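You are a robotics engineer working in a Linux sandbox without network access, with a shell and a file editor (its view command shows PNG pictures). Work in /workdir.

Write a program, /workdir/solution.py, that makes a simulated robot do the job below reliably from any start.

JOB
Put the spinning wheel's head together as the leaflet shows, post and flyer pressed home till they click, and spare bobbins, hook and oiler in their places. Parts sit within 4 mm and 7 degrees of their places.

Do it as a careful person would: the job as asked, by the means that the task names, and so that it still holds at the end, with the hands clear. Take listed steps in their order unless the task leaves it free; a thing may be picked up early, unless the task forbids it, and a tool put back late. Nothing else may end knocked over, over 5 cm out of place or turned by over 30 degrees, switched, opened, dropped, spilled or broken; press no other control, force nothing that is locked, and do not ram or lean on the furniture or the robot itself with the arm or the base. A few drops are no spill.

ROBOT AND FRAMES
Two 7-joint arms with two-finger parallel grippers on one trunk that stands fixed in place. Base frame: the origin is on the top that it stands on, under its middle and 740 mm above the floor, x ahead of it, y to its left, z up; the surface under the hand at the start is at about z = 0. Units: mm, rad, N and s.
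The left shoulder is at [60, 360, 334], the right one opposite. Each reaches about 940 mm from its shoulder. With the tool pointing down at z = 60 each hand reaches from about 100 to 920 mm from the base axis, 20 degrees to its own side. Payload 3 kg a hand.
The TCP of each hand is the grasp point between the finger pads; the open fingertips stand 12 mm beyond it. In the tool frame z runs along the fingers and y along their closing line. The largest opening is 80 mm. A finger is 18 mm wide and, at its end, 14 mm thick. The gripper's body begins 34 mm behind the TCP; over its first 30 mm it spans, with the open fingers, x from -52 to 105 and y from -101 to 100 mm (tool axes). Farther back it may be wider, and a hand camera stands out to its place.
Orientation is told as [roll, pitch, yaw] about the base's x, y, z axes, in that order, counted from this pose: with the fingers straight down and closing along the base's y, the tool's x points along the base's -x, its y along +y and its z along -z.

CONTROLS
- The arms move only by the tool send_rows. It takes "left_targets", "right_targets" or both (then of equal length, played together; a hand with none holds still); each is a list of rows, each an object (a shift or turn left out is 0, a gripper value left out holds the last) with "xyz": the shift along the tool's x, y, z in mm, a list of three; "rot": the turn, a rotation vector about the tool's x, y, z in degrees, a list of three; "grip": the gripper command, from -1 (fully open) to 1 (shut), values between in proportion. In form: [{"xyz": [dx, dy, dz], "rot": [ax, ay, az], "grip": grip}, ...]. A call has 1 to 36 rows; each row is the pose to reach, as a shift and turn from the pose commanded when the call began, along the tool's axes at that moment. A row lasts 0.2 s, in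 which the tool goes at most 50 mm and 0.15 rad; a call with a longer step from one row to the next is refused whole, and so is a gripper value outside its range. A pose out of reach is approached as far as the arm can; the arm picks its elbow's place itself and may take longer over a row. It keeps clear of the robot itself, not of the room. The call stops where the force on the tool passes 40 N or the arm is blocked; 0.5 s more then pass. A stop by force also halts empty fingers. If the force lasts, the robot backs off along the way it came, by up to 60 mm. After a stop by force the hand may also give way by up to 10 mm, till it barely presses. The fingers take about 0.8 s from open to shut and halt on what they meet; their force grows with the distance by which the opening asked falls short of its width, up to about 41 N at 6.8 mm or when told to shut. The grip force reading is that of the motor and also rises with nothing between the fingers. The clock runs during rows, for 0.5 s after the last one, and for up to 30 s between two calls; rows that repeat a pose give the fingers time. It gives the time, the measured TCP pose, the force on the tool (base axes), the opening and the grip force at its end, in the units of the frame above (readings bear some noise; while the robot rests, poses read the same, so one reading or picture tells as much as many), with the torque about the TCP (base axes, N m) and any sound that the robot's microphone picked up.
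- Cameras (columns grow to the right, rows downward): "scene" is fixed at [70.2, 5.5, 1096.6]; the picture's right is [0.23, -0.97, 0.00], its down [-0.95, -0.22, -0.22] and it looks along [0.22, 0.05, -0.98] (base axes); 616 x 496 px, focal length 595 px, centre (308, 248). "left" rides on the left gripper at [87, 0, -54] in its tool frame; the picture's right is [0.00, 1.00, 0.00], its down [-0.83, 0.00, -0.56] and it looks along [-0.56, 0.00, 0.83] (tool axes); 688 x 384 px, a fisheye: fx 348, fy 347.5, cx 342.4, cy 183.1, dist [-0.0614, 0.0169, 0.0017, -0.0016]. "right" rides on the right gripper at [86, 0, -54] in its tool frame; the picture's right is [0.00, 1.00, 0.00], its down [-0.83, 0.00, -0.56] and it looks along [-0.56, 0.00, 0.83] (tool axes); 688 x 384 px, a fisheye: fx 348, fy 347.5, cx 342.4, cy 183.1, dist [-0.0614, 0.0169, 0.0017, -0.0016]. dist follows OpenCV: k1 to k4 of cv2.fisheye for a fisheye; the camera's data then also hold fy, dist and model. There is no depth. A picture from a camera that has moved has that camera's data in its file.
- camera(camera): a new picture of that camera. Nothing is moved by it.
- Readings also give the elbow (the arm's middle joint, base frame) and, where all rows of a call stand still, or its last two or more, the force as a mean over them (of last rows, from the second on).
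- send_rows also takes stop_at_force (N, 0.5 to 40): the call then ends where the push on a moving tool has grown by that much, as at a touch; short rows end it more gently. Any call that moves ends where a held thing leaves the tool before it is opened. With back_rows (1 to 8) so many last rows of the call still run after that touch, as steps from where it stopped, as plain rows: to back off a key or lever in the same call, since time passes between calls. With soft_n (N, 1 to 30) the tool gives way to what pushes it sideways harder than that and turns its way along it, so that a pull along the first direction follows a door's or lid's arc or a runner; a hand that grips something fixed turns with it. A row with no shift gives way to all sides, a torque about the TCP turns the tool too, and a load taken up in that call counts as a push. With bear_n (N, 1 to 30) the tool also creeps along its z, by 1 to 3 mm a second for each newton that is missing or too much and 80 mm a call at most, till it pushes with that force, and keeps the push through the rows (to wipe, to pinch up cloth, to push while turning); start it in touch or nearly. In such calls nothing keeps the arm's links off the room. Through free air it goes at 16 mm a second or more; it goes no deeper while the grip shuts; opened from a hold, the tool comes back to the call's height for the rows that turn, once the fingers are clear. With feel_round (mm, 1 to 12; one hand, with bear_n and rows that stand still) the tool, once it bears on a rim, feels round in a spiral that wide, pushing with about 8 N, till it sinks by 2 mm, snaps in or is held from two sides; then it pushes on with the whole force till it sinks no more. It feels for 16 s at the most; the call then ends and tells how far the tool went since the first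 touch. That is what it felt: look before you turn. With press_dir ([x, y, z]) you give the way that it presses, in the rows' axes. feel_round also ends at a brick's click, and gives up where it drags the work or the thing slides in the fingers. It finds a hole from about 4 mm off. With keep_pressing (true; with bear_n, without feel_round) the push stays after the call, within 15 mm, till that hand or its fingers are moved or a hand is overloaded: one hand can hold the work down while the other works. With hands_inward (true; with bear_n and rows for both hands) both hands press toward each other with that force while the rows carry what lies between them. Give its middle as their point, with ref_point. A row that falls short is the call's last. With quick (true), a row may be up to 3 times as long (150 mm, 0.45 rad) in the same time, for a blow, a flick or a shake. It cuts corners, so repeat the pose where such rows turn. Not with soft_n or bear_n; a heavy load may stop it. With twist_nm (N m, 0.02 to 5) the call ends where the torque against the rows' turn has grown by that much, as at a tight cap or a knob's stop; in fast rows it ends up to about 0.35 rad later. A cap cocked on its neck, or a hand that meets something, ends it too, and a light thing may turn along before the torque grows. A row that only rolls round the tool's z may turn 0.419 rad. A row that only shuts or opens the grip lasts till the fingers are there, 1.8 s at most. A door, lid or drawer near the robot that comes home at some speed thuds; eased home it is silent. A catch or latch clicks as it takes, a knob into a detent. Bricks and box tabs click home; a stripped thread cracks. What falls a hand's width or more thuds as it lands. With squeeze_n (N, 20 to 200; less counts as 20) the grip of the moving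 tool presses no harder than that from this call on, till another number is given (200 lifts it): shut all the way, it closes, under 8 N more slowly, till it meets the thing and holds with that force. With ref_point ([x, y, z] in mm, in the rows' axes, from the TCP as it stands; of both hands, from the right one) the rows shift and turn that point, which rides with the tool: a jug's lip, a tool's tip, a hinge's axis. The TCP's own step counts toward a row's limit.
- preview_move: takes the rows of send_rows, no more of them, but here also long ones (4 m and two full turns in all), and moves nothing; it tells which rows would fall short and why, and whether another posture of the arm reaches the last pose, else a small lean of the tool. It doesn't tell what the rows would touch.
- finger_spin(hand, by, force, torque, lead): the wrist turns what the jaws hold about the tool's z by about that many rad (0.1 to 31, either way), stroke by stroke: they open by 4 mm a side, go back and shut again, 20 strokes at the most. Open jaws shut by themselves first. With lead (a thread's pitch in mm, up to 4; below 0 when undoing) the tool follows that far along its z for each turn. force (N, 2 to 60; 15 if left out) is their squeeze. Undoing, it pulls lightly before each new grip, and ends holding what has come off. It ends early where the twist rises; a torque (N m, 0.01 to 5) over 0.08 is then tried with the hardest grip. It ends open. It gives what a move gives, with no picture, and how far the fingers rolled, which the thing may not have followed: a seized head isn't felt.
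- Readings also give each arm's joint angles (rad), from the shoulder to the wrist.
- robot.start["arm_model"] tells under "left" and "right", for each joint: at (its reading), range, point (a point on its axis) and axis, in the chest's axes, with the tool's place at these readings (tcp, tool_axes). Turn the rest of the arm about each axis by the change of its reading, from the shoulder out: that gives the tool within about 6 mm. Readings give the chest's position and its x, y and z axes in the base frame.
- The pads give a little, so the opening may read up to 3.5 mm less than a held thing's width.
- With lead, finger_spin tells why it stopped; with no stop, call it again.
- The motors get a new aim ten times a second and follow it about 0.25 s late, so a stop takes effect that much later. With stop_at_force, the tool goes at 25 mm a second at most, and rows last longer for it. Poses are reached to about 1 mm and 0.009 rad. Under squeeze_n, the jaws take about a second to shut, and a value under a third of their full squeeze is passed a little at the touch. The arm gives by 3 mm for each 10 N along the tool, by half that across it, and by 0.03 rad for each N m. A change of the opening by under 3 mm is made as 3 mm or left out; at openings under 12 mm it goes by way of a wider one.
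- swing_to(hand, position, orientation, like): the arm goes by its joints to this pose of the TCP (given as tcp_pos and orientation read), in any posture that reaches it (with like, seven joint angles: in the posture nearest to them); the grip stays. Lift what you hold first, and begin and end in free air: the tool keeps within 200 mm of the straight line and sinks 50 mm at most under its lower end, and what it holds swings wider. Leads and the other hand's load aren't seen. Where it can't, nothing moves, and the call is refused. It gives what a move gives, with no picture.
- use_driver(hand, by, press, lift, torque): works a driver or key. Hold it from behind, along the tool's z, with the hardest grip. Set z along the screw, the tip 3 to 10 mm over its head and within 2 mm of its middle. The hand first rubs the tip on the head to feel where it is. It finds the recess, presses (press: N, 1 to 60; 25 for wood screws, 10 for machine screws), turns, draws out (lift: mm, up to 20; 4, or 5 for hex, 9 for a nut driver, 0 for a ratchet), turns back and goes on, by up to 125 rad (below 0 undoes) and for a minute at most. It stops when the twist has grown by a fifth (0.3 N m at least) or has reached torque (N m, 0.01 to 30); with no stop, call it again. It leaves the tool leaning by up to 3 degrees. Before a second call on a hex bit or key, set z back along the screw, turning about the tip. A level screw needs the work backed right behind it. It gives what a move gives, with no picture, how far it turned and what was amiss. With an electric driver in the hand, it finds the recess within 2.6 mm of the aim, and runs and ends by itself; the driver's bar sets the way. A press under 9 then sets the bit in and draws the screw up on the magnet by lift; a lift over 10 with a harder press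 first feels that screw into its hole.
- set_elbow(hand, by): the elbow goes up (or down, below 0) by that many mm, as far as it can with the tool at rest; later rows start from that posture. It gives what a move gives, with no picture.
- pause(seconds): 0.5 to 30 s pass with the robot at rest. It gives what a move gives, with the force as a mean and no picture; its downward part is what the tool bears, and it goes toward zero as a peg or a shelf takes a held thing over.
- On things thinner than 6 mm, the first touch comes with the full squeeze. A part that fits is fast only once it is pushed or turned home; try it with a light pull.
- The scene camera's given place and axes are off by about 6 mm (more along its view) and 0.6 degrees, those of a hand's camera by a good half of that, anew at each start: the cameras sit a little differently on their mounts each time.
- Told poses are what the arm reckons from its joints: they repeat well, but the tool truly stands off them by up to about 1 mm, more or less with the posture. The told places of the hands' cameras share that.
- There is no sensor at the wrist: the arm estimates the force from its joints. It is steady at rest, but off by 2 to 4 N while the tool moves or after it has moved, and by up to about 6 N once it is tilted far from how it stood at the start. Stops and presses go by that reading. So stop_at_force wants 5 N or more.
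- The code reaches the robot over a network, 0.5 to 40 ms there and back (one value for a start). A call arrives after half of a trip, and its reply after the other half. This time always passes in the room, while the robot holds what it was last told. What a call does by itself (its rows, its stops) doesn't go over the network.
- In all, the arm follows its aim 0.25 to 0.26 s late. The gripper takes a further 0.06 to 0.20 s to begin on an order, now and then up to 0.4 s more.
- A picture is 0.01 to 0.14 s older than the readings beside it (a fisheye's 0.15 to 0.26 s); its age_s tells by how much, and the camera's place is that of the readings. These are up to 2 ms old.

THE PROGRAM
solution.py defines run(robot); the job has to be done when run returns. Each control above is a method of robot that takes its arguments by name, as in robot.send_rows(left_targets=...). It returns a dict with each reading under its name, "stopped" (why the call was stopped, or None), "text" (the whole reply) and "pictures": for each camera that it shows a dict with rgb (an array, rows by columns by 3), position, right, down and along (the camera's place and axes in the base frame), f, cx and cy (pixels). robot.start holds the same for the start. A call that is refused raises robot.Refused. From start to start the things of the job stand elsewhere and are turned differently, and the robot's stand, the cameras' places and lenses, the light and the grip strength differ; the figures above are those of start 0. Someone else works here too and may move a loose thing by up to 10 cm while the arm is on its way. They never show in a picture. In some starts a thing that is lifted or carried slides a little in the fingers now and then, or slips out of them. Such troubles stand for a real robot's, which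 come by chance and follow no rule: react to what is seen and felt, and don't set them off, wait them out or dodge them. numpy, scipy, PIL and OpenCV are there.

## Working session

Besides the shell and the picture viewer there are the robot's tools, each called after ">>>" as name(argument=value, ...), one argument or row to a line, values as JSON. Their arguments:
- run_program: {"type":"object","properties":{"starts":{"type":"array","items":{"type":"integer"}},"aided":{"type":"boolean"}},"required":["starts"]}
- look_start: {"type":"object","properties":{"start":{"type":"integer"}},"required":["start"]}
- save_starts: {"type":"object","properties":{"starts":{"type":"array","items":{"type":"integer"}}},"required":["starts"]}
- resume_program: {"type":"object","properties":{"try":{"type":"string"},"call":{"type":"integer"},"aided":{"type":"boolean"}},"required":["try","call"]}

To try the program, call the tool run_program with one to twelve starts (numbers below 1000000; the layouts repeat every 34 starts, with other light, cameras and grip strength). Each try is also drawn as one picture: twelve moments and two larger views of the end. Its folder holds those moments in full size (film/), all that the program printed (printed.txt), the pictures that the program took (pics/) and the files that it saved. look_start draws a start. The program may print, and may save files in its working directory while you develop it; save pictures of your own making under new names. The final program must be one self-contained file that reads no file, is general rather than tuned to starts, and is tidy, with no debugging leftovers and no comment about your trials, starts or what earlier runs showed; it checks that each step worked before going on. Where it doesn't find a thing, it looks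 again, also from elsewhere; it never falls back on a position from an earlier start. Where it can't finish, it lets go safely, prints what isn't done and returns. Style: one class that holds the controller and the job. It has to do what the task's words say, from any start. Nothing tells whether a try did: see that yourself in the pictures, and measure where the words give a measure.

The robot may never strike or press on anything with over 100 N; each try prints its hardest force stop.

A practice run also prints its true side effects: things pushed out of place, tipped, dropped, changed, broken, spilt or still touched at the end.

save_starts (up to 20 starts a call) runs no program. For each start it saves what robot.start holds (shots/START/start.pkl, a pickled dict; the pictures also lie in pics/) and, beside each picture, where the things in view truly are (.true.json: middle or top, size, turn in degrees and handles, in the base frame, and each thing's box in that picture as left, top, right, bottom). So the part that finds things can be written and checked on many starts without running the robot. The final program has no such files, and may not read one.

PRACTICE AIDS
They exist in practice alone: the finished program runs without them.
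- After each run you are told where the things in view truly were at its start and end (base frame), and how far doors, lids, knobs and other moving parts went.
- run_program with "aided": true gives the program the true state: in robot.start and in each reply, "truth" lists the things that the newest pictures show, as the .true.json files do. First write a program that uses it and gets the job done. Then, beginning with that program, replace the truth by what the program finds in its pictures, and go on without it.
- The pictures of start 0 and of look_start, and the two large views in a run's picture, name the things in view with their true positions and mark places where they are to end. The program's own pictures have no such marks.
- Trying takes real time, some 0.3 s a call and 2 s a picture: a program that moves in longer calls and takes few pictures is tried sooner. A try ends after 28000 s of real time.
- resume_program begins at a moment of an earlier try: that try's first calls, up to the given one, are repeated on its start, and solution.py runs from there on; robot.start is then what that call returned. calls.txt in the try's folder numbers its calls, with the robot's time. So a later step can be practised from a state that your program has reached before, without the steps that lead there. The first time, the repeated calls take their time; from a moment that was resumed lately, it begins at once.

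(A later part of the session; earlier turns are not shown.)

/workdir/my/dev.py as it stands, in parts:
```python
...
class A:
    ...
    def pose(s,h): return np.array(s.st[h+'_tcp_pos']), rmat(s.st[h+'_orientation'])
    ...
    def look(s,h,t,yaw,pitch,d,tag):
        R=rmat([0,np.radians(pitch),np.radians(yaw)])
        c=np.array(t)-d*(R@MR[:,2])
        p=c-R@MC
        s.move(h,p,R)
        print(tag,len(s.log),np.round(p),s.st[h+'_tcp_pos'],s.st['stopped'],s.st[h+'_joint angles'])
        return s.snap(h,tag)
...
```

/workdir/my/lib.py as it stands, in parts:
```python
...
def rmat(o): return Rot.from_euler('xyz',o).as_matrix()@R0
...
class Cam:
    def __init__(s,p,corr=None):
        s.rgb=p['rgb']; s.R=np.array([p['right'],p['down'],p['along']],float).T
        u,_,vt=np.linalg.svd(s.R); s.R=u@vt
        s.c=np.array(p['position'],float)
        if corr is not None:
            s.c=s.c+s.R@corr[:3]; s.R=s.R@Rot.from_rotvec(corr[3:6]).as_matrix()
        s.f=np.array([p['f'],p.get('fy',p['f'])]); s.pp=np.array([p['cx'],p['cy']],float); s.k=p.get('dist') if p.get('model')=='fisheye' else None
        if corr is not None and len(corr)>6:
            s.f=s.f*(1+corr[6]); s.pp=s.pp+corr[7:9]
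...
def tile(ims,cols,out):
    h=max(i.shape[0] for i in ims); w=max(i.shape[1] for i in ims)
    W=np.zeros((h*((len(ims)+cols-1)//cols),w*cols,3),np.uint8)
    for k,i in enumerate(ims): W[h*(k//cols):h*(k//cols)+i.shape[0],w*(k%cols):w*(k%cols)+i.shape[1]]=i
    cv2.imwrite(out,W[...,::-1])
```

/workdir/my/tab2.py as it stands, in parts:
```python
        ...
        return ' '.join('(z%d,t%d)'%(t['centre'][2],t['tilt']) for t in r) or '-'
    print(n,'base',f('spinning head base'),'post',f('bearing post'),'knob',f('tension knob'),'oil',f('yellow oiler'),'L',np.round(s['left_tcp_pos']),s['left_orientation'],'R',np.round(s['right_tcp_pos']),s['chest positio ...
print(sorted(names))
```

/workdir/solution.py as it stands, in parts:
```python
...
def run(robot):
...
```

View /workdir/my/v.png

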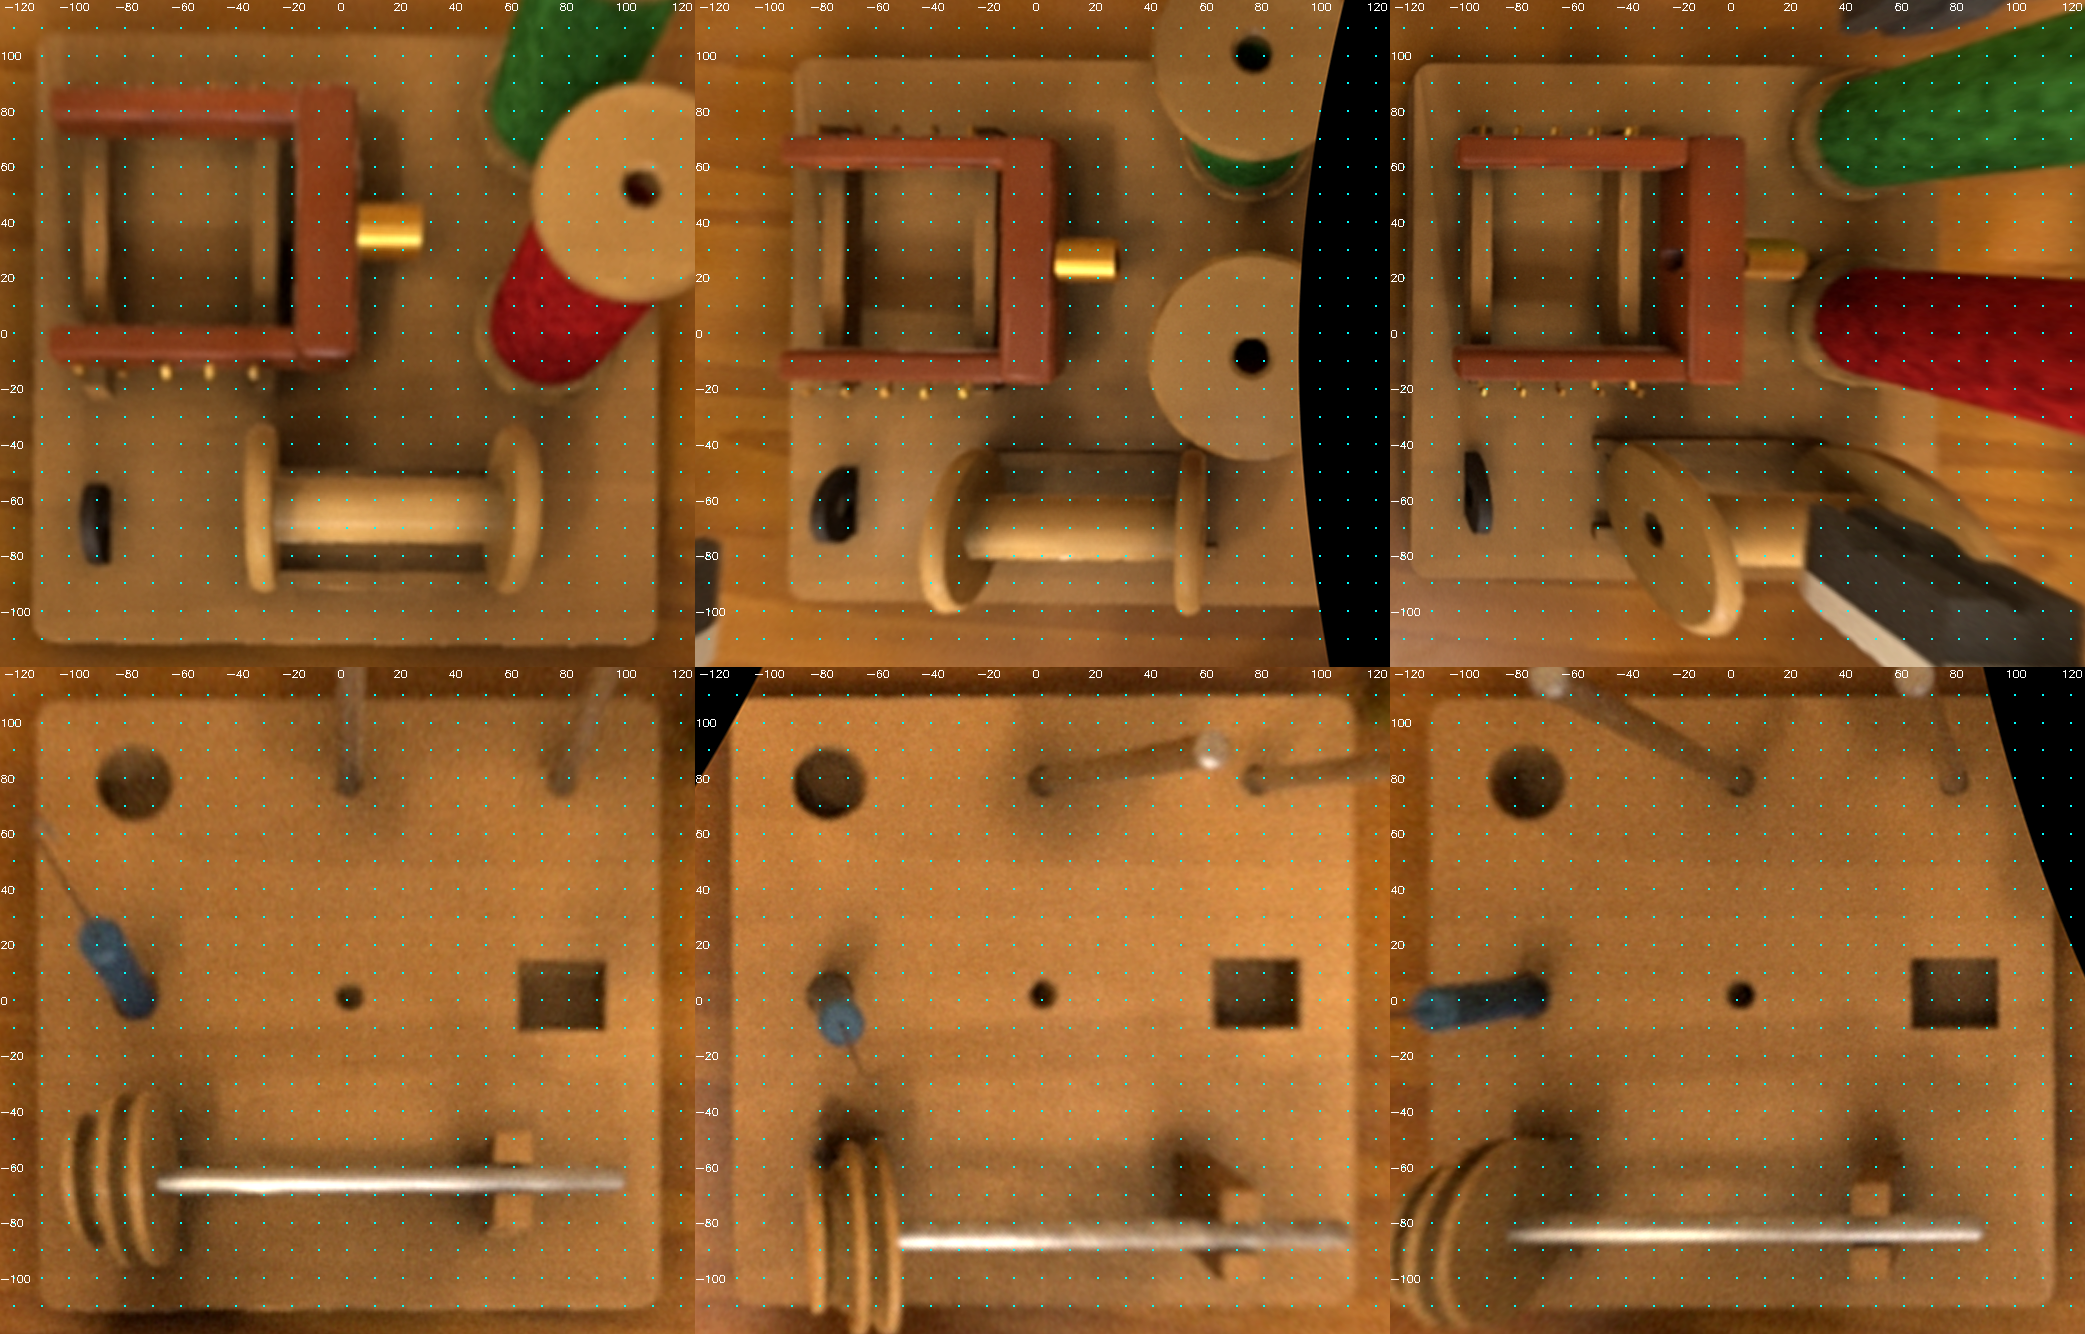

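```bash
cd /workdir; mkdir -p my/src
cat > my/build.sh <<'E'
#!/bin/bash
cd /workdir/my; python3 - <<'P'
import glob
open('sol.py','w').write('\n\n'.join(open(f).read().rstrip('\n')+'\n' for f in sorted(glob.glob('src/*.py'))))
P
E
chmod +x my/build.sh
cat > my/src/1_geom.py <<'E'
"""Assemble the spinning wheel's head as its leaflet shows.

Every thing is known by a small solid model. The models are matched to the
pictures to find the things, and they serve to keep the arms clear of them.
Lengths are in mm; a pose is a 4 x 4 matrix; a part's own z runs along its axis.
"""
from collections import namedtuple
from types import SimpleNamespace

import cv2
import numpy as np
from scipy import ndimage
from scipy.spatial.transform import Rotation

X, Y, Z = np.eye(3)


# ---------------------------------------------------------------- poses

def shift(x=0.0, y=0.0, z=0.0):
    T = np.eye(4)
    T[:3, 3] = x, y, z
    return T


def turn(axis, degrees):
    T = np.eye(4)
    T[:3, :3] = Rotation.from_rotvec(np.radians(degrees) * np.asarray(axis, float)).as_matrix()
    return T


def twist(v):
    """The pose of a shift (three values) and a rotation vector (three more)."""
    T = shift(*v[:3])
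    T[:3, :3] = Rotation.from_rotvec(v[3:6]).as_matrix()
    return T


def untwist(T):
    return np.r_[T[:3, 3], Rotation.from_matrix(T[:3, :3]).as_rotvec()]


def inverse(T):
    out = np.zeros_like(T)
    out[..., :3, :3] = np.swapaxes(T[..., :3, :3], -1, -2)
    out[..., :3, 3] = -np.einsum('...ji,...j->...i', T[..., :3, :3], T[..., :3, 3])
    out[..., 3, 3] = 1
    return out


def carry(T, points):
    """Points (n, 3) taken through one pose or through a stack of poses."""
    return np.asarray(points, float) @ np.swapaxes(T[..., :3, :3], -1, -2) + T[..., None, :3, 3]


def spot(T, point=(0, 0, 0)):
    return T[..., :3, :3] @ np.asarray(point, float) + T[..., :3, 3]


def unit(v):
    return v / np.maximum(np.linalg.norm(v, axis=-1, keepdims=True), 1e-9)


def frame(origin, z, x_hint):
    z = unit(np.asarray(z, float))
    y = unit(np.cross(z, x_hint))
    T = shift(*origin)
    T[:3, :3] = np.c_[np.cross(y, z), y, z]
    return T


def between(A, B, share):
    return A @ twist(share * untwist(inverse(A) @ B))


def angle(a, b):
    return np.degrees(np.arccos(np.clip(np.sum(unit(a) * unit(b), -1), -1, 1)))


# ---------------------------------------------------------------- solids

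Solid = namedtuple('Solid', 'pose half round top fillet corner stuff')
Rim = namedtuple('Rim', 'pose half round')
Solids = namedtuple('Solids', 'axes centre half round')


def box(x, y, z, stuff, fillet=0.0, corner=0.0, at=np.eye(4)):
    span = np.array([x, y, z], float)
    return Solid(at @ shift(*span.mean(1)), np.ptp(span, axis=1) / 2, False, 0.0, fillet, corner, stuff)


def rod(z0, z1, radius, stuff, top=None, fillet=0.0, at=np.eye(4)):
    """A cylinder along z, or a cone if the radius at its top is given."""
    half = np.array([radius, radius, (z1 - z0) / 2], float)
    return Solid(at @ shift(z=(z0 + z1) / 2), half, True, radius if top is None else top, fillet, 0.0, stuff)


def hole(at, width, length=None):
    """The rim of a round or oblong hole that opens toward the z of its pose."""
    return Rim(at, np.array([length or width, width]) / 2, length is None)


def pack(placed):
    """Pairs of a pose and a list of solids, as arrays."""
    poses = np.array([T @ s.pose for T, solids in placed for s in solids]).reshape(-1, 4, 4)
    flat = [s for _, solids in placed for s in solids]
    half = np.array([[(s.half[0] + s.top) / 2] * 2 + [s.half[2]] if s.round else s.half for s in flat])
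    return Solids(poses[:, :3, :3], poses[:, :3, 3], half.reshape(-1, 3), np.array([s.round for s in flat], bool))


def pick_out(solids, keep):
    return Solids(*(a[keep] for a in solids))


def local(solids, points):
    """Points (n, 3) in the axes of each solid: three arrays (n, m)."""
    origin = np.einsum('mji,mj->im', solids.axes, solids.centre)
    return [(points @ solids.axes[:, :, i].T - origin[i]).astype(np.float32) for i in range(3)]


def distances(solids, points):
    """Signed distance from each point to each solid."""
    x, y, z = local(solids, points)
    hx, hy, hz = solids.half.T.astype(np.float32)
    a = np.where(solids.round, np.hypot(x, y), np.abs(x)) - hx
    b = np.where(solids.round, np.float32(-1e4), np.abs(y) - hy)
    c = np.abs(z) - hz
    outside = np.sqrt(np.maximum(a, 0) ** 2 + np.maximum(b, 0) ** 2 + np.maximum(c, 0) ** 2)
    return outside + np.minimum(np.maximum(np.maximum(a, b), c), 0)


def clearance(solids, centres, radii, enough=40.0):
    """Least gap between each set of balls (k, n, 3) and the solids, at most `enough`."""
    gaps = np.full(len(centres), enough)
    for i in range(0, len(centres), 16):
        points = centres[i:i + 16].reshape(-1, 3)
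        reach = np.tile(radii, len(points) // len(radii))
        middle = (points.min(0) + points.max(0)) / 2
        span = (np.linalg.norm(points - middle, axis=1) + reach).max()
        near = pick_out(solids, distances(solids, middle[None])[0] < span + enough)
        if len(near.centre):
            gap = (distances(near, points).min(1) - reach).reshape(-1, len(radii)).min(1)
            gaps[i:i + 16] = np.minimum(gap, enough)
    return gaps


def hidden(solids, eye, points, slack=0.7):
    """Whether a solid lies on the line from each point to the eye."""
    if not len(points) or not len(solids.centre):
        return np.zeros(len(points), bool)
    start = local(solids, points + slack * unit(eye - points))
    step = [e - s for e, s in zip(local(solids, eye[None]), start)]
    half = np.maximum(solids.half.T - 0.15, 0.05).astype(np.float32)
    with np.errstate(divide='ignore', invalid='ignore'):
        ends = [((-h - s) / d, (h - s) / d) for h, s, d in zip(half, start, step)]
        enter, leave = [np.minimum(*e) for e in ends], [np.maximum(*e) for e in ends]
        a = step[0] ** 2 + step[1] ** 2
        b = start[0] * step[0] + start[1] * step[1]
        root = np.sqrt(b * b - a * (start[0] ** 2 + start[1] ** 2 - half[0] ** 2))
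        first = np.where(solids.round, (-b - root) / a, np.maximum(enter[0], enter[1]))
        last = np.where(solids.round, (-b + root) / a, np.minimum(leave[0], leave[1]))
        return (np.maximum(np.maximum(first, enter[2]), 0) < np.minimum(np.minimum(last, leave[2]), 1)).any(1)


def fill(solids, size=6.0):
    """Balls (x, y, z, radius) that cover the outside of some solids."""
    balls = []
    for s in solids:
        r = min(size, s.half[:2].min())
        inner = np.maximum(s.half - r, 0)
        axes = [np.linspace(-h, h, int(np.ceil(h / max(r, 3) * 1.2)) + 1) for h in inner]
        if s.round:
            ring = np.linspace(0, 2 * np.pi, max(int(inner[0] / r * 4), 1), endpoint=False)
            points = np.array([(inner[0] * np.cos(a), inner[0] * np.sin(a), z) for a in ring for z in axes[2]])
        else:
            points = np.stack(np.meshgrid(*axes), -1).reshape(-1, 3)
            points = points[(np.abs(points) >= inner - 1e-6).any(1)]
        balls.append(np.c_[carry(s.pose, points), np.full(len(points), r)])
    return np.vstack(balls)
E
cat > my/src/2_models.py <<'E'
# ---------------------------------------------------------------- the things

Model = namedtuple('Model', 'solids rims')
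ALONG_X = turn(Y, 90)
FLIP = turn(X, 180)
BASE_TOP, BOARD_TOP = 30.0, 26.0
MORTISE, OILER_HOLE, HOOK_HOLE = (-60, -40), (-115, 46), (-60, 46)
PIN_HOLES = (26.5, 46), (108, 46)
POST_TOP, BORE = 130.0, 100.0
SHAFT = 150.0


def bobbin(stuff, radius):
    return Model([rod(-42.5, -36.5, 26, 'beech', fillet=1.5), rod(-36.5, 36.5, radius, stuff),
                  rod(36.5, 42.5, 26, 'beech', fillet=1.5)],
                 [hole(shift(z=42.5), 10), hole(FLIP @ shift(z=42.5), 10)])


def slab(length, width, height, stuff, corner):
    return box((-length / 2, length / 2), (-width / 2, width / 2), (0, height), stuff, 2, corner)


PIN = Model([rod(-59, 59, 4, 'steel')], [])
MODELS = {
    'base': Model([slab(290, 160, BASE_TOP, 'mahogany', 20)],
                  [hole(shift(*MORTISE, BASE_TOP), 25, 31), hole(shift(*OILER_HOLE, BASE_TOP), 26),
                   hole(shift(*HOOK_HOLE, BASE_TOP), 16)] + [hole(shift(*p, BASE_TOP), 9.6) for p in PIN_HOLES]),
    'spindle board': Model([slab(220, 215, BOARD_TOP, 'beech', 10), box((47, 59), (-84, -52), (26, 50), 'beech')],
                           [hole(shift(-75, 77, BOARD_TOP), 26), hole(shift(0, 2, BOARD_TOP), 10),
                            hole(shift(75, 2, BOARD_TOP), 25, 31)]),
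    'bobbin board': Model([slab(220, 215, BOARD_TOP, 'beech', 10)], []),
    'post': Model([box((-18, 18), (-20, 20), (0, POST_TOP), 'mahogany', 2),
                   box((-15, 15), (-12, 12), (-22, 0), 'mahogany', 0.5)],
                  [hole(turn(Z, a) @ shift(18, 0, BORE) @ ALONG_X, d) for a in (0, 180) for d in (10, 18)]
                  + [hole(shift(z=POST_TOP), 10)]),
    'spindle': Model([rod(-23, -20, 21, 'beech'), rod(-20, -13, 18, 'beech'), rod(-13, -10, 27, 'beech'),
                      rod(-10, -3, 24, 'beech'), rod(-3, 0, 27, 'beech'), rod(0, SHAFT, 4, 'steel')], []),
    'washer': Model([rod(-2.5, 2.5, 14, 'black', fillet=0.5)], [hole(shift(z=2.5), 10), hole(FLIP @ shift(z=2.5), 10)]),
    'empty bobbin': bobbin('beech', 11),
    'red bobbin': bobbin('red', 21.5),
    'green bobbin': bobbin('green', 21.5),
    'flyer': Model([box((-9, 9), (-44, 44), (0, 20), 'mahogany', 1.5), rod(20, 41, 7.5, 'brass'),
                    box((-6, 6), (-44, -34), (-79, 0), 'mahogany', 1.5), box((-6, 6), (34, 44), (-79, 0), 'mahogany', 1.5)],
                   [hole(FLIP, 9)]),
    'knob': Model([rod(-18, 0, 4, 'beech'), rod(0, 22, 11, 'beech', fillet=4)], []),
    'inner pin': PIN,
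    'outer pin': PIN,
    'hook': Model([rod(0, 54, 7, 'blue', fillet=1), rod(54, 109, 1, 'steel')], []),
    'oiler': Model([rod(0, 48, 12, 'yellow', fillet=1), rod(48, 56, 12, 'yellow', top=6), rod(56, 80, 6, 'red', top=1)], []),
    'leaflet': Model([box((-210, 210), (0, 297), (-3, 0), 'paper', at=shift(y=-96.5) @ turn(X, 63.2)),
                      box((-210, 210), (-60, 96), (0, 60), 'paper')], []),
}
E
cat > my/src/4_arm.py <<'E'
# ---------------------------------------------------------------- the arms

HANDS = 'left', 'right'
POINTING_DOWN = np.diag([-1.0, 1.0, -1.0])
CAMERA_MOUNT = frame((86.6, 0, -53.9), (-0.5624, 0, 0.8269), Y)

# Link lengths (along, offset, twist in quarter turns) and how each arm counts its joints.
LINKS = (0, 0, 0), (0, 0, -1), (0, 316, 1), (82.5, 0, 1), (-82.5, 384, -1), (0, 0, 1), (88, 207, 1)
JOINT_SIGN = {'left': np.array([-1, 1, -1, -1, -1, -1, -1.0]), 'right': np.array([1, 1, 1, -1, 1, -1, 1.0])}
JOINT_ZERO = np.array([0, 0, 0, 0, 0, np.pi, np.pi])

# Balls (link, x, y, z, radius) that cover an arm from the shoulder to the wrist.
ARM_BALLS = np.array([
    (0, 0, -65, 0, 60), (0, 0, -25, -60, 60), (0, 0, 0, -120, 60), (0, 0, 0, -170, 60),
    (1, 0, 0, 25, 58), (1, 0, 0, 70, 58), (1, 0, -65, 30, 58), (1, 0, -120, 0, 58), (1, 0, -170, 0, 58),
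    (2, 0, 0, -110, 60), (2, 20, 10, -60, 56), (2, 82, 55, 0, 56), (2, 82, 20, 0, 56),
    (3, 0, 0, 20, 56), (3, 0, 0, 55, 56), (3, -45, 35, 25, 56), (3, -82, 70, 0, 58), (3, -82, 110, 0, 58),
    (4, 0, 0, -225, 58), (4, 0, 45, -180, 48), (4, 0, 80, -135, 34), (4, 0, 85, -95, 36), (4, 0, 85, -55, 40),
    (4, 0, 75, 0, 54), (4, 0, 45, 0, 54),
    (5, 0, 0, 0, 52), (5, 45, 10, 0, 52), (5, 88, 35, 0, 48), (5, 88, -10, 0, 48),
    (6, 0, 0, -160, 47), (6, 0, 0, -135, 47),
    (6, 40, 40, -128, 24), (6, 40, -40, -128, 24), (6, -40, 40, -128, 24), (6, -40, -40, -128, 24)], float)
ARM_LINK = ARM_BALLS[:, 0].astype(int)

HAND_BODY = [box((-21, 21), (-103, 103), (-110, -34), 'robot'), box((-54, -21), (-15, 15), (-82, -43), 'black')]
HAND_BALLS = np.array(
    [(x, y, -40, 6) for x in (-15, 15) for y in np.linspace(-97, 97, 19)]
    + [(x, y, z, 7) for x in (-15, 15) for y in (-96, 96) for z in (-54, -70)]
    + [(0, y, z, r) for y in np.linspace(-80, 80, 9) for z, r in ((-55, 22), (-88, 27))]
    + [(x, y, z, 5) for x in (-49, -34) for y in (-10, 10) for z in (-48, -62, -77)] + [(-40, 0, -60, 16)]
    + [(94, 0, -65, 21), (70, 0, -79, 10), (50, 0, -86, 10), (32, 0, -92, 12)], float)


def finger_balls(width):
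    section = (3.2, 9, 3), (7, 9, 3), (11, 9, 3), (3.2, 2, 3), (11, 2, 3), (3.2, -4, 3), (11, -4, 3), \
        (14, -11, 4.5), (18, -18, 5), (20, -27, 6.5)
    return np.array([(x * (max(r + 5, 9.2) - r), side * (width / 2 + y), z, r)
                     for side in (-1, 1) for x in (-1, 0, 1) for y, z, r in section])


def finger_solids(width):
    solids = []
    for side in (np.eye(4), turn(Z, 180)):
        at = side @ shift(y=width / 2)
        solids += [box((-9, 9), (0, 9), (-6, 12), 'black', at=at), box((-9, 9), (9, 14), (-6, 12), 'robot', at=at),
                   box((-11, 11), (-6, 6), (-12, 10), 'robot', at=at @ shift(0, 15, -11) @ turn(X, 32)),
                   box((-11, 11), (12, 27), (-36, -17), 'robot', at=at)]
    return solids


def link_poses(arm, joints):
    """The poses (n, 7, 4, 4) of an arm's links; the last is the tool's."""
    q = np.atleast_2d(joints) * arm.sign + JOINT_ZERO
    cos, sin = np.cos(q)[..., None], np.sin(q)[..., None]
    x, y, z, p = (np.tile(v, (len(q), 1)) for v in (X, Y, Z, arm.shoulder))
    poses = np.zeros((len(q), 7, 4, 4))
    poses[..., 3, 3] = 1
    for i, (along, offset, quarter) in enumerate(LINKS):
        if quarter:
            y, z = quarter * z, -quarter * y
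        p = p + along * x + offset * z
        x, y = cos[:, i] * x + sin[:, i] * y, cos[:, i] * y - sin[:, i] * x
        poses[:, i, :3] = np.stack([x, y, z, p], -1)
    return poses


def postures(arm, tools, count=72):
    """All joint sets (n, k, 7) that reach the tool poses, and each one's room to its limits."""
    def dot(a, b):
        return np.sum(a * b, -1)

    last = np.linspace(arm.low[6], arm.high[6], count + 2)[1:-1] * arm.sign[6] + JOINT_ZERO[6]
    tx, ty, tz, tp = (tools[:, None, :3, i] for i in range(4))
    x6 = np.cos(last)[:, None] * tx - np.sin(last)[:, None] * ty
    wrist = tp - 207 * tz - 88 * x6 - arm.shoulder
    a, b = 384 * 316 - 82.5 ** 2, 82.5 * 700
    sets = []
    with np.errstate(invalid='ignore'):
        q4 = -np.arctan2(b, a) - np.arccos((dot(wrist, wrist) - 316 ** 2 - 384 ** 2 - 2 * 82.5 ** 2) / (2 * np.hypot(a, b)))
        c4, s4 = np.cos(q4)[..., None], np.sin(q4)[..., None]
        across, along = 316 * s4 + 82.5 * c4 - 82.5, 316 * c4 - 82.5 * s4 + 384
        wx, wy = dot(wrist, x6), dot(wrist, -tz)
        for wrist_side in (1, -1):
            q6 = np.arctan2(wx, wy) + wrist_side * np.arccos(along[..., 0] / np.hypot(wx, wy))
            c6, s6 = np.cos(q6)[..., None], np.sin(q6)[..., None]
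            y4, x5 = s6 * x6 - c6 * tz, c6 * x6 + s6 * tz
            x4 = (wrist - along * y4) / across
            q5 = np.arctan2(-dot(x5, np.cross(x4, y4)), dot(x5, x4))
            x3, z3 = c4 * x4 - s4 * y4, s4 * x4 + c4 * y4
            for lean in (1, -1):
                q2, q1 = lean * np.arccos(z3[..., 2]), np.arctan2(lean * z3[..., 1], lean * z3[..., 0])
                ahead = x3[..., 0] * np.cos(q1) + x3[..., 1] * np.sin(q1)
                q3 = np.arctan2(x3[..., 1] * np.cos(q1) - x3[..., 0] * np.sin(q1), ahead * np.cos(q2) - x3[..., 2] * np.sin(q2))
                sets.append(np.stack([q1, q2, q3, q4, q5, q6, np.broadcast_to(last, q1.shape)], -1))
    middle = (arm.low + arm.high) / 2
    joints = ((np.concatenate(sets, 1) - JOINT_ZERO) * arm.sign - middle + np.pi) % (2 * np.pi) - np.pi + middle
    room = np.minimum(joints - arm.low, arm.high - joints).min(-1)
    return joints, np.nan_to_num(room, nan=-1.0)


def strain(arm, joints):
    """How awkward postures are: near a limit, stretched out, or with the elbow far round."""
    room = np.minimum(joints - arm.low, arm.high - joints)
    return (np.sum(np.maximum(0.45 - room, 0) ** 2, -1) * 12 + 6 * np.maximum(1.2 - joints[..., 3], 0) ** 2
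            + 0.15 * joints[..., 2] ** 2 + 0.12 * joints[..., 4] ** 2 + 0.1 * joints[..., 0] ** 2)


def follow(arm, joints, tools):
    """The joint sets by which an arm runs through tool poses with least motion, or None."""
    q, path = np.array(joints, float), []
    for goal in tools:
        for _ in range(8):
            links = link_poses(arm, q)[0]
            error = np.r_[goal[:3, 3] - links[6, :3, 3],
                          300 * Rotation.from_matrix(goal[:3, :3] @ links[6, :3, :3].T).as_rotvec()]
            if np.abs(error).max() < 0.3:
                break
            axes = links[:, :3, 2] * arm.sign[:, None]
            J = np.c_[np.cross(axes, links[6, :3, 3] - links[:, :3, 3]), 300 * axes].T
            q = q + np.clip(J.T @ np.linalg.solve(J @ J.T + 25 * np.eye(6), error), -0.3, 0.3)
        else:
            return None
        path.append(q)
    return np.array(path)
E
my/build.sh; cd my; cat > t.py <<'E'
from sol import *
import pickle,time
s=pickle.load(open('/workdir/shots/0/start.pkl','rb'))
for h in HANDS:
    m=s['arm_model'][h]
    arm=SimpleNamespace(sign=JOINT_SIGN[h],shoulder=np.array(m['point'][0])+[0,0,334],low=np.array(m['range'])[:,0],high=np.array(m['range'])[:,1])
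    T=link_poses(arm,s[h+'_joint angles'])[:,6]; print(T.round(2))
    t=time.time(); q,room=postures(arm,np.repeat(T,300,0)); print(time.time()-t)
    ok=room[0]>0; print(ok.sum(), np.abs(link_poses(arm,q[0][ok])[:,6]-T).max(), q[0][ok][np.argmin(strain(arm,q[0][ok]))], s[h+'_joint angles'])
    t=time.time(); print(follow(arm,s[h+'_joint angles'],[T[0]@shift(z=z) for z in (20,40,60)]),time.time()-t)
E
python3 t.py
```

```text
[[[ -1.     0.     0.   603.  ]
  [  0.     1.     0.   269.31]
  [ -0.     0.    -1.   331.76]
  [  0.     0.     0.     1.  ]]]
0.09308934211730957
44 1.5916157281026244e-12 [-1.16725757  0.03910205  1.34405357  2.05880327 -0.04443925  1.07278569
  0.19485342] [0.073, 0.009, 0.093, 2.059, -0.002, 1.072, 0.164]
[[ 0.07321299  0.02787312  0.09315531  2.08924857 -0.00411578  1.02296284
   0.16552019]
 [ 0.07345794  0.04962132  0.09320807  2.11641219 -0.00669457  0.97415211
   0.16735436]
 [ 0.07375499  0.07419899  0.09311015  2.14049656 -0.00977983  0.92560786
   0.1695288 ]] 0.0023317337036132812
[[[  -1.      0.     -0.    522.13]
  [   0.      1.     -0.   -177.9 ]
  [   0.     -0.     -1.    316.57]
  [   0.      0.      0.      1.  ]]]
0.06612086296081543
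45 1.0800249583553523e-12 [ 0.16629593 -0.13524439  0.20367016  2.26391944  0.03147399  1.0123196
  0.35169397] [0.279, -0.133, 0.094, 2.264, 0.014, 1.012, 0.365]
[[ 0.27896279 -0.10990952  0.09486276  2.29299375  0.01198203  0.95999559
   0.3666364 ]
 [ 0.27886467 -0.08358962  0.09565244  2.31895926  0.00939097  0.90780821
   0.36866188]
 [ 0.27872254 -0.05406167  0.09631256  2.34185039  0.00612664  0.85550768
   0.3711393 ]] 0.0020530223846435547
```

```bash
cd /workdir; cat > my/src/3_vision.py <<'E'
# ---------------------------------------------------------------- pictures

Outline = namedtuple('Outline', 'points outward along run weight')


def read_picture(picture):
    """A picture with its lens and its told pose."""
    left, _, right = np.linalg.svd(np.array([picture['right'], picture['down'], picture['along']], float).T)
    told = shift(*picture['position'])
    told[:3, :3] = left @ right
    return SimpleNamespace(
        image=cv2.GaussianBlur(picture['rgb'].astype(np.float32), (0, 0), 0.7), told=told,
        focal=np.array([picture['f'], picture.get('fy', picture['f'])]),
        centre=np.array([picture['cx'], picture['cy']], float),
        lens=np.array(picture['dist']) if picture.get('model') == 'fisheye' else None)


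def bend(lens, theta):
    t2 = theta * theta
    return theta * (1 + t2 * (lens[0] + t2 * (lens[1] + t2 * (lens[2] + t2 * lens[3]))))


def project(view, seen):
    """Pixels of points that are given in the camera's axes."""
    r = np.hypot(seen[..., 0], seen[..., 1]) + 1e-9
    if view.lens is None:
        scale = 1 / np.maximum(seen[..., 2], 1e-3)
    else:
        scale = bend(view.lens, np.minimum(np.arctan2(r, seen[..., 2]), 1.4)) / r
    return seen[..., :2] * scale[..., None] * view.focal + view.centre


def in_picture(view, pixels, border=3):
    rows, columns = view.image.shape[:2]
    inside = (pixels > border).all(-1) & (pixels[..., 0] < columns - 1 - border) & (pixels[..., 1] < rows - 1 - border)
    if view.lens is not None:
        inside &= np.linalg.norm(pixels - view.centre, axis=-1) < 345 - border
    return inside


def sample(image, pixels):
    """Values of an image at any array of pixel positions."""
    flat = pixels.reshape(-1, 2).astype(np.float32)
    padded = np.zeros(((len(flat) // 1024 + 1) * 1024, 2), np.float32)
    padded[:len(flat)] = flat
    values = cv2.remap(image, padded.reshape(-1, 1024, 2), None, cv2.INTER_LINEAR, borderMode=cv2.BORDER_REPLICATE)
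    return values.reshape(len(padded), -1)[:len(flat)].reshape(pixels.shape[:-1] + image.shape[2:])


def perimeter(half, is_round, corner, step):
    """Runs of points and outward normals round a circle or a rectangle."""
    def arc(centre, radius, start, sweep):
        count = max(int(radius * sweep / step), 4)
        a = start + (np.arange(count) + 0.5) * sweep / count
        normals = np.c_[np.cos(a), np.sin(a), np.zeros(count)]
        return centre + radius * normals, normals

    if is_round:
        return [arc(np.zeros(3), half[0], 0, 2 * np.pi)]
    runs = []
    for quarter, (normal, side) in enumerate(((X, Y), (Y, -X), (-X, -Y), (-Y, X))):
        reach, length = np.abs(normal[:2]) @ half[:2], np.abs(side[:2]) @ half[:2] - max(corner, 1)
        s = np.linspace(-length, length, max(int(2 * length / step), 3))[:, None]
        runs.append((normal * reach + s * side, np.tile(normal, (len(s), 1))))
        if corner:
            runs.append(arc(normal * (reach - corner) + side * length, corner, quarter * np.pi / 2, np.pi / 2))
    return runs


def outline(model, eye, step):
    """Points along the edges that a model shows to an eye, both in the model's frame."""
    runs = []

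    def edge(at, e, points, first, second, fillet, is_hole=False):
        along = np.cross(first, second)
        sight = e - points
        facing = (np.sum(first * sight, 1) > 0).astype(int) + (np.sum(second * sight, 1) > 0)
        outward = unit(np.cross(along, sight))
        outward *= np.where(np.sum(outward * (first + second), 1) < 0, -1, 1)[:, None]
        bulge = np.where((facing == 2)[:, None], unit(first + second), outward)
        weight = np.where(facing == 0, 0, np.where((facing == 1) | is_hole, 1, 0.4))
        if is_hole:
            weight = weight * (e[2] > 0)
        keep(at, points + fillet * (bulge - first - second), outward, along, weight)

    def keep(at, points, outward, along, weight):
        runs.append((carry(at, points), outward @ at[:3, :3].T, along @ at[:3, :3].T,
                     np.full(len(points), len(runs)), weight))

    for s in model.solids:
        e = spot(inverse(s.pose), eye)
        for end in (-1, 1):
            half = np.array([s.top, s.top]) if s.round and end > 0 else s.half
            for points, normals in perimeter(half, s.round, s.corner, step):
                edge(s.pose, e, points + end * s.half[2] * Z, np.tile(end * Z, (len(points), 1)), normals, s.fillet)
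        length = max(s.half[2] - s.fillet - 0.5, 0.5)
        z = np.linspace(-length, length, max(int(2 * length / step), 3))[:, None]
        ones = np.ones_like(z)
        if s.round:
            slope, middle = (s.top - s.half[0]) / (2 * s.half[2]), (s.top + s.half[0]) / 2
            ratio = (middle + slope * e[2]) / max(np.hypot(e[0], e[1]), 1e-6)
            for a in np.arctan2(e[1], e[0]) + np.array([-1, 1]) * np.arccos(ratio) if abs(ratio) < 1 else ():
                radial = np.array([np.cos(a), np.sin(a), 0])
                keep(s.pose, (middle + slope * z) * radial + z * Z, ones * unit(radial - slope * Z),
                     ones * unit(Z + slope * radial), ones[:, 0])
        elif not s.corner:
            for a, b in ((1, 1), (1, -1), (-1, 1), (-1, -1)):
                edge(s.pose, e, s.half * (a, b, 0) + z * Z, ones * a * X, ones * b * Y, s.fillet)
    for rim in model.rims:
        e = spot(inverse(rim.pose), eye)
        for points, normals in perimeter(rim.half, rim.round, 0, step):
            edge(rim.pose, e, points, np.tile(Z, (len(points), 1)), -normals, 0, True)
    whole = Outline(*(np.concatenate(column) for column in zip(*runs)))
    return Outline(*(column[whole.weight > 0] for column in whole))


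def drawn(view, seen, outward, along):
    """Pixels and unit normals of an outline that is given in the camera's axes."""
    pixels = project(view, seen)
    tangent = project(view, seen + 0.1 * along) - pixels
    normals = unit(np.stack([tangent[..., 1], -tangent[..., 0]], -1))
    side = np.sum(normals * (project(view, seen + 0.1 * outward) - pixels), -1)
    return pixels, normals * np.where(side < 0, -1, 1)[..., None]


def edge_profiles(view, pixels, normals, run, reach):
    """Contrast across each outline point, every half pixel; a change of hue counts more than one of light."""
    offsets = np.arange(-reach - 1.5, reach + 1.6, 0.5)
    colours = sample(view.image, pixels[:, None] + offsets[:, None] * normals[:, None])
    total, count = colours.copy(), np.ones((len(run), 1, 1), np.float32)
    for k in (1, 2, 3):
        linked = ((run[k:] == run[:-k]) & (np.linalg.norm(pixels[k:] - pixels[:-k], axis=1) < 3 * k))[:, None, None]
        total[k:] += linked * colours[:-k]
        total[:-k] += linked * colours[k:]
        count[k:] += linked
        count[:-k] += linked
    colours = total / count
    change, mean = (colours[:, 4:] - colours[:, :-4]), colours.mean(1, keepdims=True)
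    light = np.sum(change * unit(mean), -1)
    hue = np.maximum(np.sum(change ** 2, -1) - light ** 2, 0)
    return offsets[2:-2], np.sqrt(light ** 2 + 5 * hue) / (np.linalg.norm(mean, axis=-1) + 40)


def nearest_edges(view, pixels, normals, run, reach):
    """How far along its normal each outline point is from an edge in the picture, and how clear that edge is."""
    offsets, contrast = edge_profiles(view, pixels, normals, run, reach)
    before, here, after = contrast[:, :-2], contrast[:, 1:-1], contrast[:, 2:]
    offsets = offsets[1:-1]
    clear = np.where((here >= before) & (here > after), here ** 2 / (here ** 2 + 0.07 ** 2), 0)
    best = np.argmax(clear * np.exp(-0.7 * (offsets / reach) ** 2), 1)
    rows = np.arange(len(best))
    a, b, c = before[rows, best], here[rows, best], after[rows, best]
    return offsets[best] + 0.25 * (a - c) / np.minimum(a - 2 * b + c, -1e-6) * (clear[rows, best] > 0), clear[rows, best]
E
cat > my/src/5_job.py <<'E'
class Job:
    def __init__(self, robot):
        self.robot = robot
        self.mount = {camera: np.eye(4) for camera in HANDS + ('scene',)}

    def eye(self, view):
        return view.told @ self.mount[view.camera]

    def traced(self, view, eye, model, T, blockers, spacing=1.5):
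        """The visible outline of a model at a pose: points in the camera's axes, pixels, normals, runs, weights."""
        to_camera = inverse(eye) @ T
        origin = spot(inverse(to_camera))
        middle = np.mean([s.pose[:3, 3] for s in model.solids], 0)
        line = outline(model, origin, spacing * np.linalg.norm(origin - middle) / view.focal[0])
        seen = carry(to_camera, line.points)
        pixels, normals = drawn(view, seen, line.outward @ to_camera[:3, :3].T, line.along @ to_camera[:3, :3].T)
        keep = in_picture(view, pixels) & (seen[:, 2] > 10)
        keep[keep] = ~hidden(pack([(np.eye(4), model.solids)]), origin, line.points[keep], 2.5)
        keep[keep] = ~hidden(blockers, eye[:3, 3], carry(T, line.points[keep]), 2.5)
        return SimpleNamespace(points=line.points[keep], seen=seen[keep], pixels=pixels[keep], normals=normals[keep],
                               outward=line.outward[keep], along=line.along[keep], run=line.run[keep], weight=line.weight[keep])

    def fit(self, items, views, reaches=(5, 3, 2, 1.5), calibrate=False):
        """Move the items until their outlines lie on the edges in the views."""
        cameras = sorted({view.camera for view in views}) if calibrate else []
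        sigma = [item.sigma for item in items] + [MOUNT_SIGMA] * len(cameras) + [TOOL_SIGMA * (len(views) > 1)] * len(views)
        sigma = np.maximum(np.concatenate(sigma), 1e-6)
        state = np.zeros(len(sigma))
        state[6 * len(items):6 * (len(items) + len(cameras))] = np.ravel([untwist(self.mount[c]) for c in cameras])
        starts = [item.pose for item in items]
        for reach in reaches:
            rows, misses, weights, owners = [], [], [], []
            self.dbg = []
            for v, view in enumerate(views):
                wobble = 6 * (len(items) + len(cameras) + v)
                for i, item in enumerate(items):
                    if item.only is not None and view is not item.only:
                        continue
                    rides = item.hand == view.camera
                    eye = self.eye(view) @ (np.eye(4) if rides else twist(state[wobble:wobble + 6]))
                    holder = view.tools[item.hand] if item.hand else np.eye(4)
                    line = self.traced(view, eye, item.model, holder @ item.pose, self.blockers(view, item))
                    if len(line.run) < 8:
                        continue
                    miss, clear = nearest_edges(view, line.pixels, line.normals, line.run, reach)
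                    slope = np.stack([np.sum((project(view, line.seen + 0.1 * a) - line.pixels) * line.normals, 1)
                                      for a in (X, Y, Z)], 1) / 0.1
                    J = np.zeros((len(miss), len(state)))
                    to_axes = inverse(holder @ item.axes) @ eye
                    push = slope @ to_axes[:3, :3].T
                    J[:, 6 * i:6 * i + 6] = np.c_[push, np.cross(carry(to_axes, line.seen), push)]
                    by_camera = -np.c_[slope, np.cross(line.seen, slope)]
                    if not rides:
                        J[:, wobble:wobble + 6] = by_camera
                    if calibrate:
                        k = 6 * (len(items) + cameras.index(view.camera))
                        J[:, k:k + 6] = by_camera
                    rows.append(J)
                    misses.append(miss)
                    weights.append(np.c_[line.weight, clear])
                    owners.append(np.full(len(miss), i))
                    self.dbg.append((v, i, line, miss, clear, slope))
            if not rows:
                for item in items:
                    item.support, item.count, item.spread = 0.0, 0, item.sigma
                return
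            J, miss, weight, owner = (np.concatenate(a) for a in (rows, misses, weights, owners))
            change = np.zeros(len(state))
            for scale in (0.8 * reach, 0.5 * reach, 0.35 * reach, 0.3 * reach):
                w = 0.25 * weight.prod(1) / (1 + ((miss - J @ change) / scale) ** 2) ** 2
                normal = (J.T * w) @ J + np.diag(sigma ** -2)
                change = np.linalg.solve(normal, (J.T * w) @ miss - state / sigma ** 2)
            state += change
            for i, item in enumerate(items):
                item.pose = item.axes @ twist(state[6 * i:6 * i + 6]) @ inverse(item.axes) @ starts[i]
            for c, camera in enumerate(cameras):
                self.mount[camera] = twist(state[6 * (len(items) + c):][:6])
        spread = np.sqrt(np.diag(np.linalg.inv(normal)))
        on_edge = weight.prod(1) * (np.abs(miss - J @ change) < 1.0)
        for i, item in enumerate(items):
            item.count = weight[owner == i, 0].sum()
            item.support = on_edge[owner == i].sum() / max(item.count, 1)
            item.spread = spread[6 * i:6 * i + 6]
        self.dbg_state = state
        self.dbg_spread = spread


MOUNT_SIGMA = np.array([3, 3, 3, 0.006, 0.006, 0.006])
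TOOL_SIGMA = np.array([0.4, 0.4, 0.4, 0.0008, 0.0008, 0.0008])
E
my/build.sh; cd my; cat > vt.py <<'E'
"""offline vision test helpers"""
import sys; sys.path.insert(0,'/workdir/my')
from sol import *
import sol, pickle, time
from lib import tile, rmat
np.set_printoptions(precision=3,suppress=True,linewidth=200)
def view_of(l):
    v=read_picture(l['pic']); v.camera=l['hand']; st=l['st']; v.tools={}
    for h in HANDS:
        T=shift(*st[h+'_tcp_pos']); T[:3,:3]=rmat(st[h+'_orientation']); v.tools[h]=T
    if v.camera in HANDS: v.tools[v.camera]=v.told@inverse(CAMERA_MOUNT)
    v.widths={h:st[h+'_gripper_width'] for h in HANDS}; v.rgb=l['pic']['rgb']
    return v
def item(name,T,sigma=(5,5,0,0,0,.05),hand=None,only=None,model=None,axes=None):
    return SimpleNamespace(name=name,model=model or MODELS[name],pose=T,hand=hand,only=only,sigma=np.array(sigma,float),axes=shift(*T[:3,3]) if axes is None else axes)
def overlay(job,views,idx,scale=2,crop=None,pad=15,only=None):
    ims=[]
    for v in idx:
        im=cv2.resize(np.clip(views[v].rgb*1.25,0,255).astype(np.uint8),None,fx=scale,fy=scale,interpolation=cv2.INTER_CUBIC); allp=[]
        for vv,i,line,miss,clear,slope in job.dbg:
            if vv!=v or (only is not None and i not in only): continue
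            allp.append(line.pixels)
            for p,m,c in list(zip(line.pixels,miss,clear))[::2]:
                q=((p+.5)*scale).astype(int)
                im[q[1]-(scale>2):q[1]+1,q[0]-(scale>2):q[0]+1]=(0,255,0) if abs(m)<1 and c>.3 else (0,200,255)
        if crop and allp:
            p=np.vstack(allp); a=np.maximum(p.min(0)-pad,0)*scale; b=(p.max(0)+pad)*scale
            im=im[int(a[1]):int(b[1]),int(a[0]):int(b[0])]
        ims.append(im[::-1,::-1] if views[v].lens is not None else im)
    return ims
def chains(job,i):
    acc={}
    for vv,ii,line,miss,clear,slope in job.dbg:
        if ii!=i: continue
        mm=miss/np.linalg.norm(slope,axis=1)
        for r in np.unique(line.run):
            k=(line.run==r)&(clear>.4)&(line.weight>.9)
            if k.sum()>5: acc.setdefault(tuple(np.round(line.points[line.run==r][:,2].mean(keepdims=True)).astype(int))+(int(r),),[]).append(np.median(mm[k]))
    print({(int(k[0]),k[1]):'%.2f(%d)'%(np.median(v),len(v)) for k,v in sorted(acc.items())})
E
cat > t.py <<'E'
from vt import *
log=pickle.load(open('/workdir/runs/005_start0/log.pkl','rb')); V=[view_of(l) for l in log]
job=Job(None)
W={'base':shift(284,15,0)@turn(Z,-171),'spindle board':shift(316,308,0)@turn(Z,-88),'bobbin board':shift(315,-263,0)@turn(Z,-87),
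'post':shift(304,533,18)@turn(Z,-4)@ALONG_X@shift(z=-54),
'spindle':shift(248,305,47)@turn(Z,-88)@ALONG_X@shift(z=-62),'washer':shift(244,-182,25)@turn(Z,-87)@ALONG_X,'empty bobbin':shift(250,-279,46)@turn(Z,-87)@ALONG_X,
'red bobbin':shift(320,-333,62.5),'green bobbin':shift(395,-330,62.5),'flyer':shift(340,-225,38)@turn(Z,-87)@ALONG_X@shift(z=19),
'knob':shift(107,211,18),'inner pin':shift(396,236,65),'outer pin':shift(393,311,65),'hook':shift(315,383,6),'oiler':shift(429,174,0)}
def blockers(view,it):
    return pack([(T,MODELS[n].solids) for n,T in W.items() if n!=it.name]+([(view.tools[view.camera],finger_solids(view.widths[view.camera]))] if it.name!='fingers' else []))
job.blockers=blockers
cal=np.load('cal0.npy'); job.mount['left']=twist(cal[:6]); job.mount['right']=twist(cal[6:])
its=[item(n,W[n],(3,3,0 if n=='base' else 3,0,0,.03)) for n in ['base','spindle board','bobbin board']]
idx=[0,1,2,5,6,10,11,16,17,18,19,21,22,23,26,27,28,32,34,35,36]
views=[V[i] for i in idx]
t=time.time(); job.fit(its,views,(6,4,3,2,1.5),True); print(time.time()-t)
for k,i in enumerate(its): print(i.name,untwist(i.pose),i.support,i.spread); chains(job,k); W[i.name]=i.pose
for h in HANDS: print(untwist(job.mount[h]))
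print(job.dbg_spread[18:30]); print(job.dbg_state[30:].reshape(-1,6).std(0))
tile(overlay(job,views,[0,7,11,18],1.5),2,'v.png')
pickle.dump((W,job.mount),open('w0.pkl','wb'))
E
python3 t.py
```

```text
4.14080810546875
base [283.242  15.065   0.      0.     -0.     -2.977] 0.5189351486261964 [0.146 0.135 0.    0.    0.    0.001]
{(0, 6): '-1.74(1)', (1, 2): '-1.03(6)', (1, 6): '-1.24(5)', (2, 2): '-0.31(1)', (2, 4): '-0.17(1)', (2, 6): '-0.57(1)', (28, 8): '0.04(4)', (28, 9): '-0.67(1)', (28, 10): '-0.38(1)', (28, 12): '0.23(1)', (28, 13): '-0.81(1)', (28, 14): '-0.68(3)', (29, 8): '0.01(12)', (29, 9): '-0.60(7)', (29, 10): '-0.13(5)', (29, 11): '-0.41(9)', (29, 12): '-0.39(14)', (29, 13): '-0.68(8)', (29, 14): '-0.57(3)', (29, 15): '-0.10(8)', (30, 8): '-0.76(1)', (30, 9): '0.26(2)', (30, 10): '-0.33(5)', (30, 11): '-0.34(2)', (30, 13): '-0.77(1)', (30, 14): '-0.84(3)', (30, 16): '0.92(15)', (30, 17): '0.33(14)', (30, 18): '0.02(13)', (30, 19): '0.78(14)', (30, 20): '0.41(13)', (30, 21): '0.43(15)', (30, 22): '0.27(13)', (30, 23): '-0.20(14)'}
spindle board [315.485 307.665  -4.673  -0.      0.     -1.532] 0.7005771927447817 [0.172 0.145 0.167 0.    0.    0.001]
{(0, 0): '-3.06(3)', (1, 0): '0.50(7)', (1, 4): '0.44(1)', (2, 6): '0.02(3)', (24, 8): '-0.10(2)', (24, 9): '0.23(1)', (24, 10): '-0.02(4)', (24, 12): '-0.15(2)', (24, 13): '0.34(1)', (24, 14): '0.20(3)', (24, 15): '0.45(1)', (25, 8): '-0.19(3)', (25, 9): '0.33(4)', (25, 10): '0.07(10)', (25, 11): '0.20(5)', (25, 12): '-0.22(3)', (25, 13): '0.55(6)', (25, 14): '0.20(6)', (25, 15): '0.60(5)', (26, 8): '0.31(2)', (26, 9): '0.32(2)', (26, 11): '0.21(2)', (26, 12): '0.38(3)', (26, 16): '-1.62(4)', (26, 17): '-1.09(4)', (26, 18): '0.92(3)', (26, 28): '0.06(10)', (26, 29): '0.51(12)', (26, 30): '0.33(14)', (26, 31):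 '-0.08(13)', (26, 32): '0.22(11)', (26, 33): '0.70(12)', (38, 24): '-1.17(4)', (38, 26): '0.04(6)', (38, 27): '-0.60(3)', (40, 27): '0.12(1)', (41, 27): '-0.47(1)', (50, 20): '0.02(2)', (50, 21): '0.14(3)', (50, 22): '-1.87(1)', (50, 23): '-1.07(3)'}
bobbin board [ 314.173 -263.97    -4.421   -0.      -0.      -1.524] 0.7280465579894045 [0.17  0.146 0.187 0.    0.    0.001]
{(0, 4): '-1.65(3)', (1, 4): '-0.72(7)', (2, 4): '-0.07(1)', (2, 6): '0.02(3)', (24, 8): '-0.05(2)', (24, 9): '0.30(1)', (24, 10): '0.16(3)', (24, 12): '0.15(2)', (24, 13): '0.56(2)', (24, 14): '0.06(2)', (24, 15): '0.37(1)', (25, 8): '-0.01(3)', (25, 9): '0.76(1)', (25, 10): '0.03(11)', (25, 11): '0.40(6)', (25, 12): '-0.14(4)', (25, 13): '0.26(5)', (25, 14): '-0.04(7)', (25, 15): '0.37(5)', (26, 8): '-0.29(4)', (26, 14): '0.44(1)'}
[-0.695 -0.154  3.189 -0.001 -0.001 -0.002]
[ 0.766 -0.282  0.844 -0.002  0.003 -0.003]
[0.238 0.311 0.185 0.001 0.001 0.001 0.284 0.343 0.195 0.001 0.001 0.001]
[0.237 0.39  0.347 0.    0.    0.   ]
```

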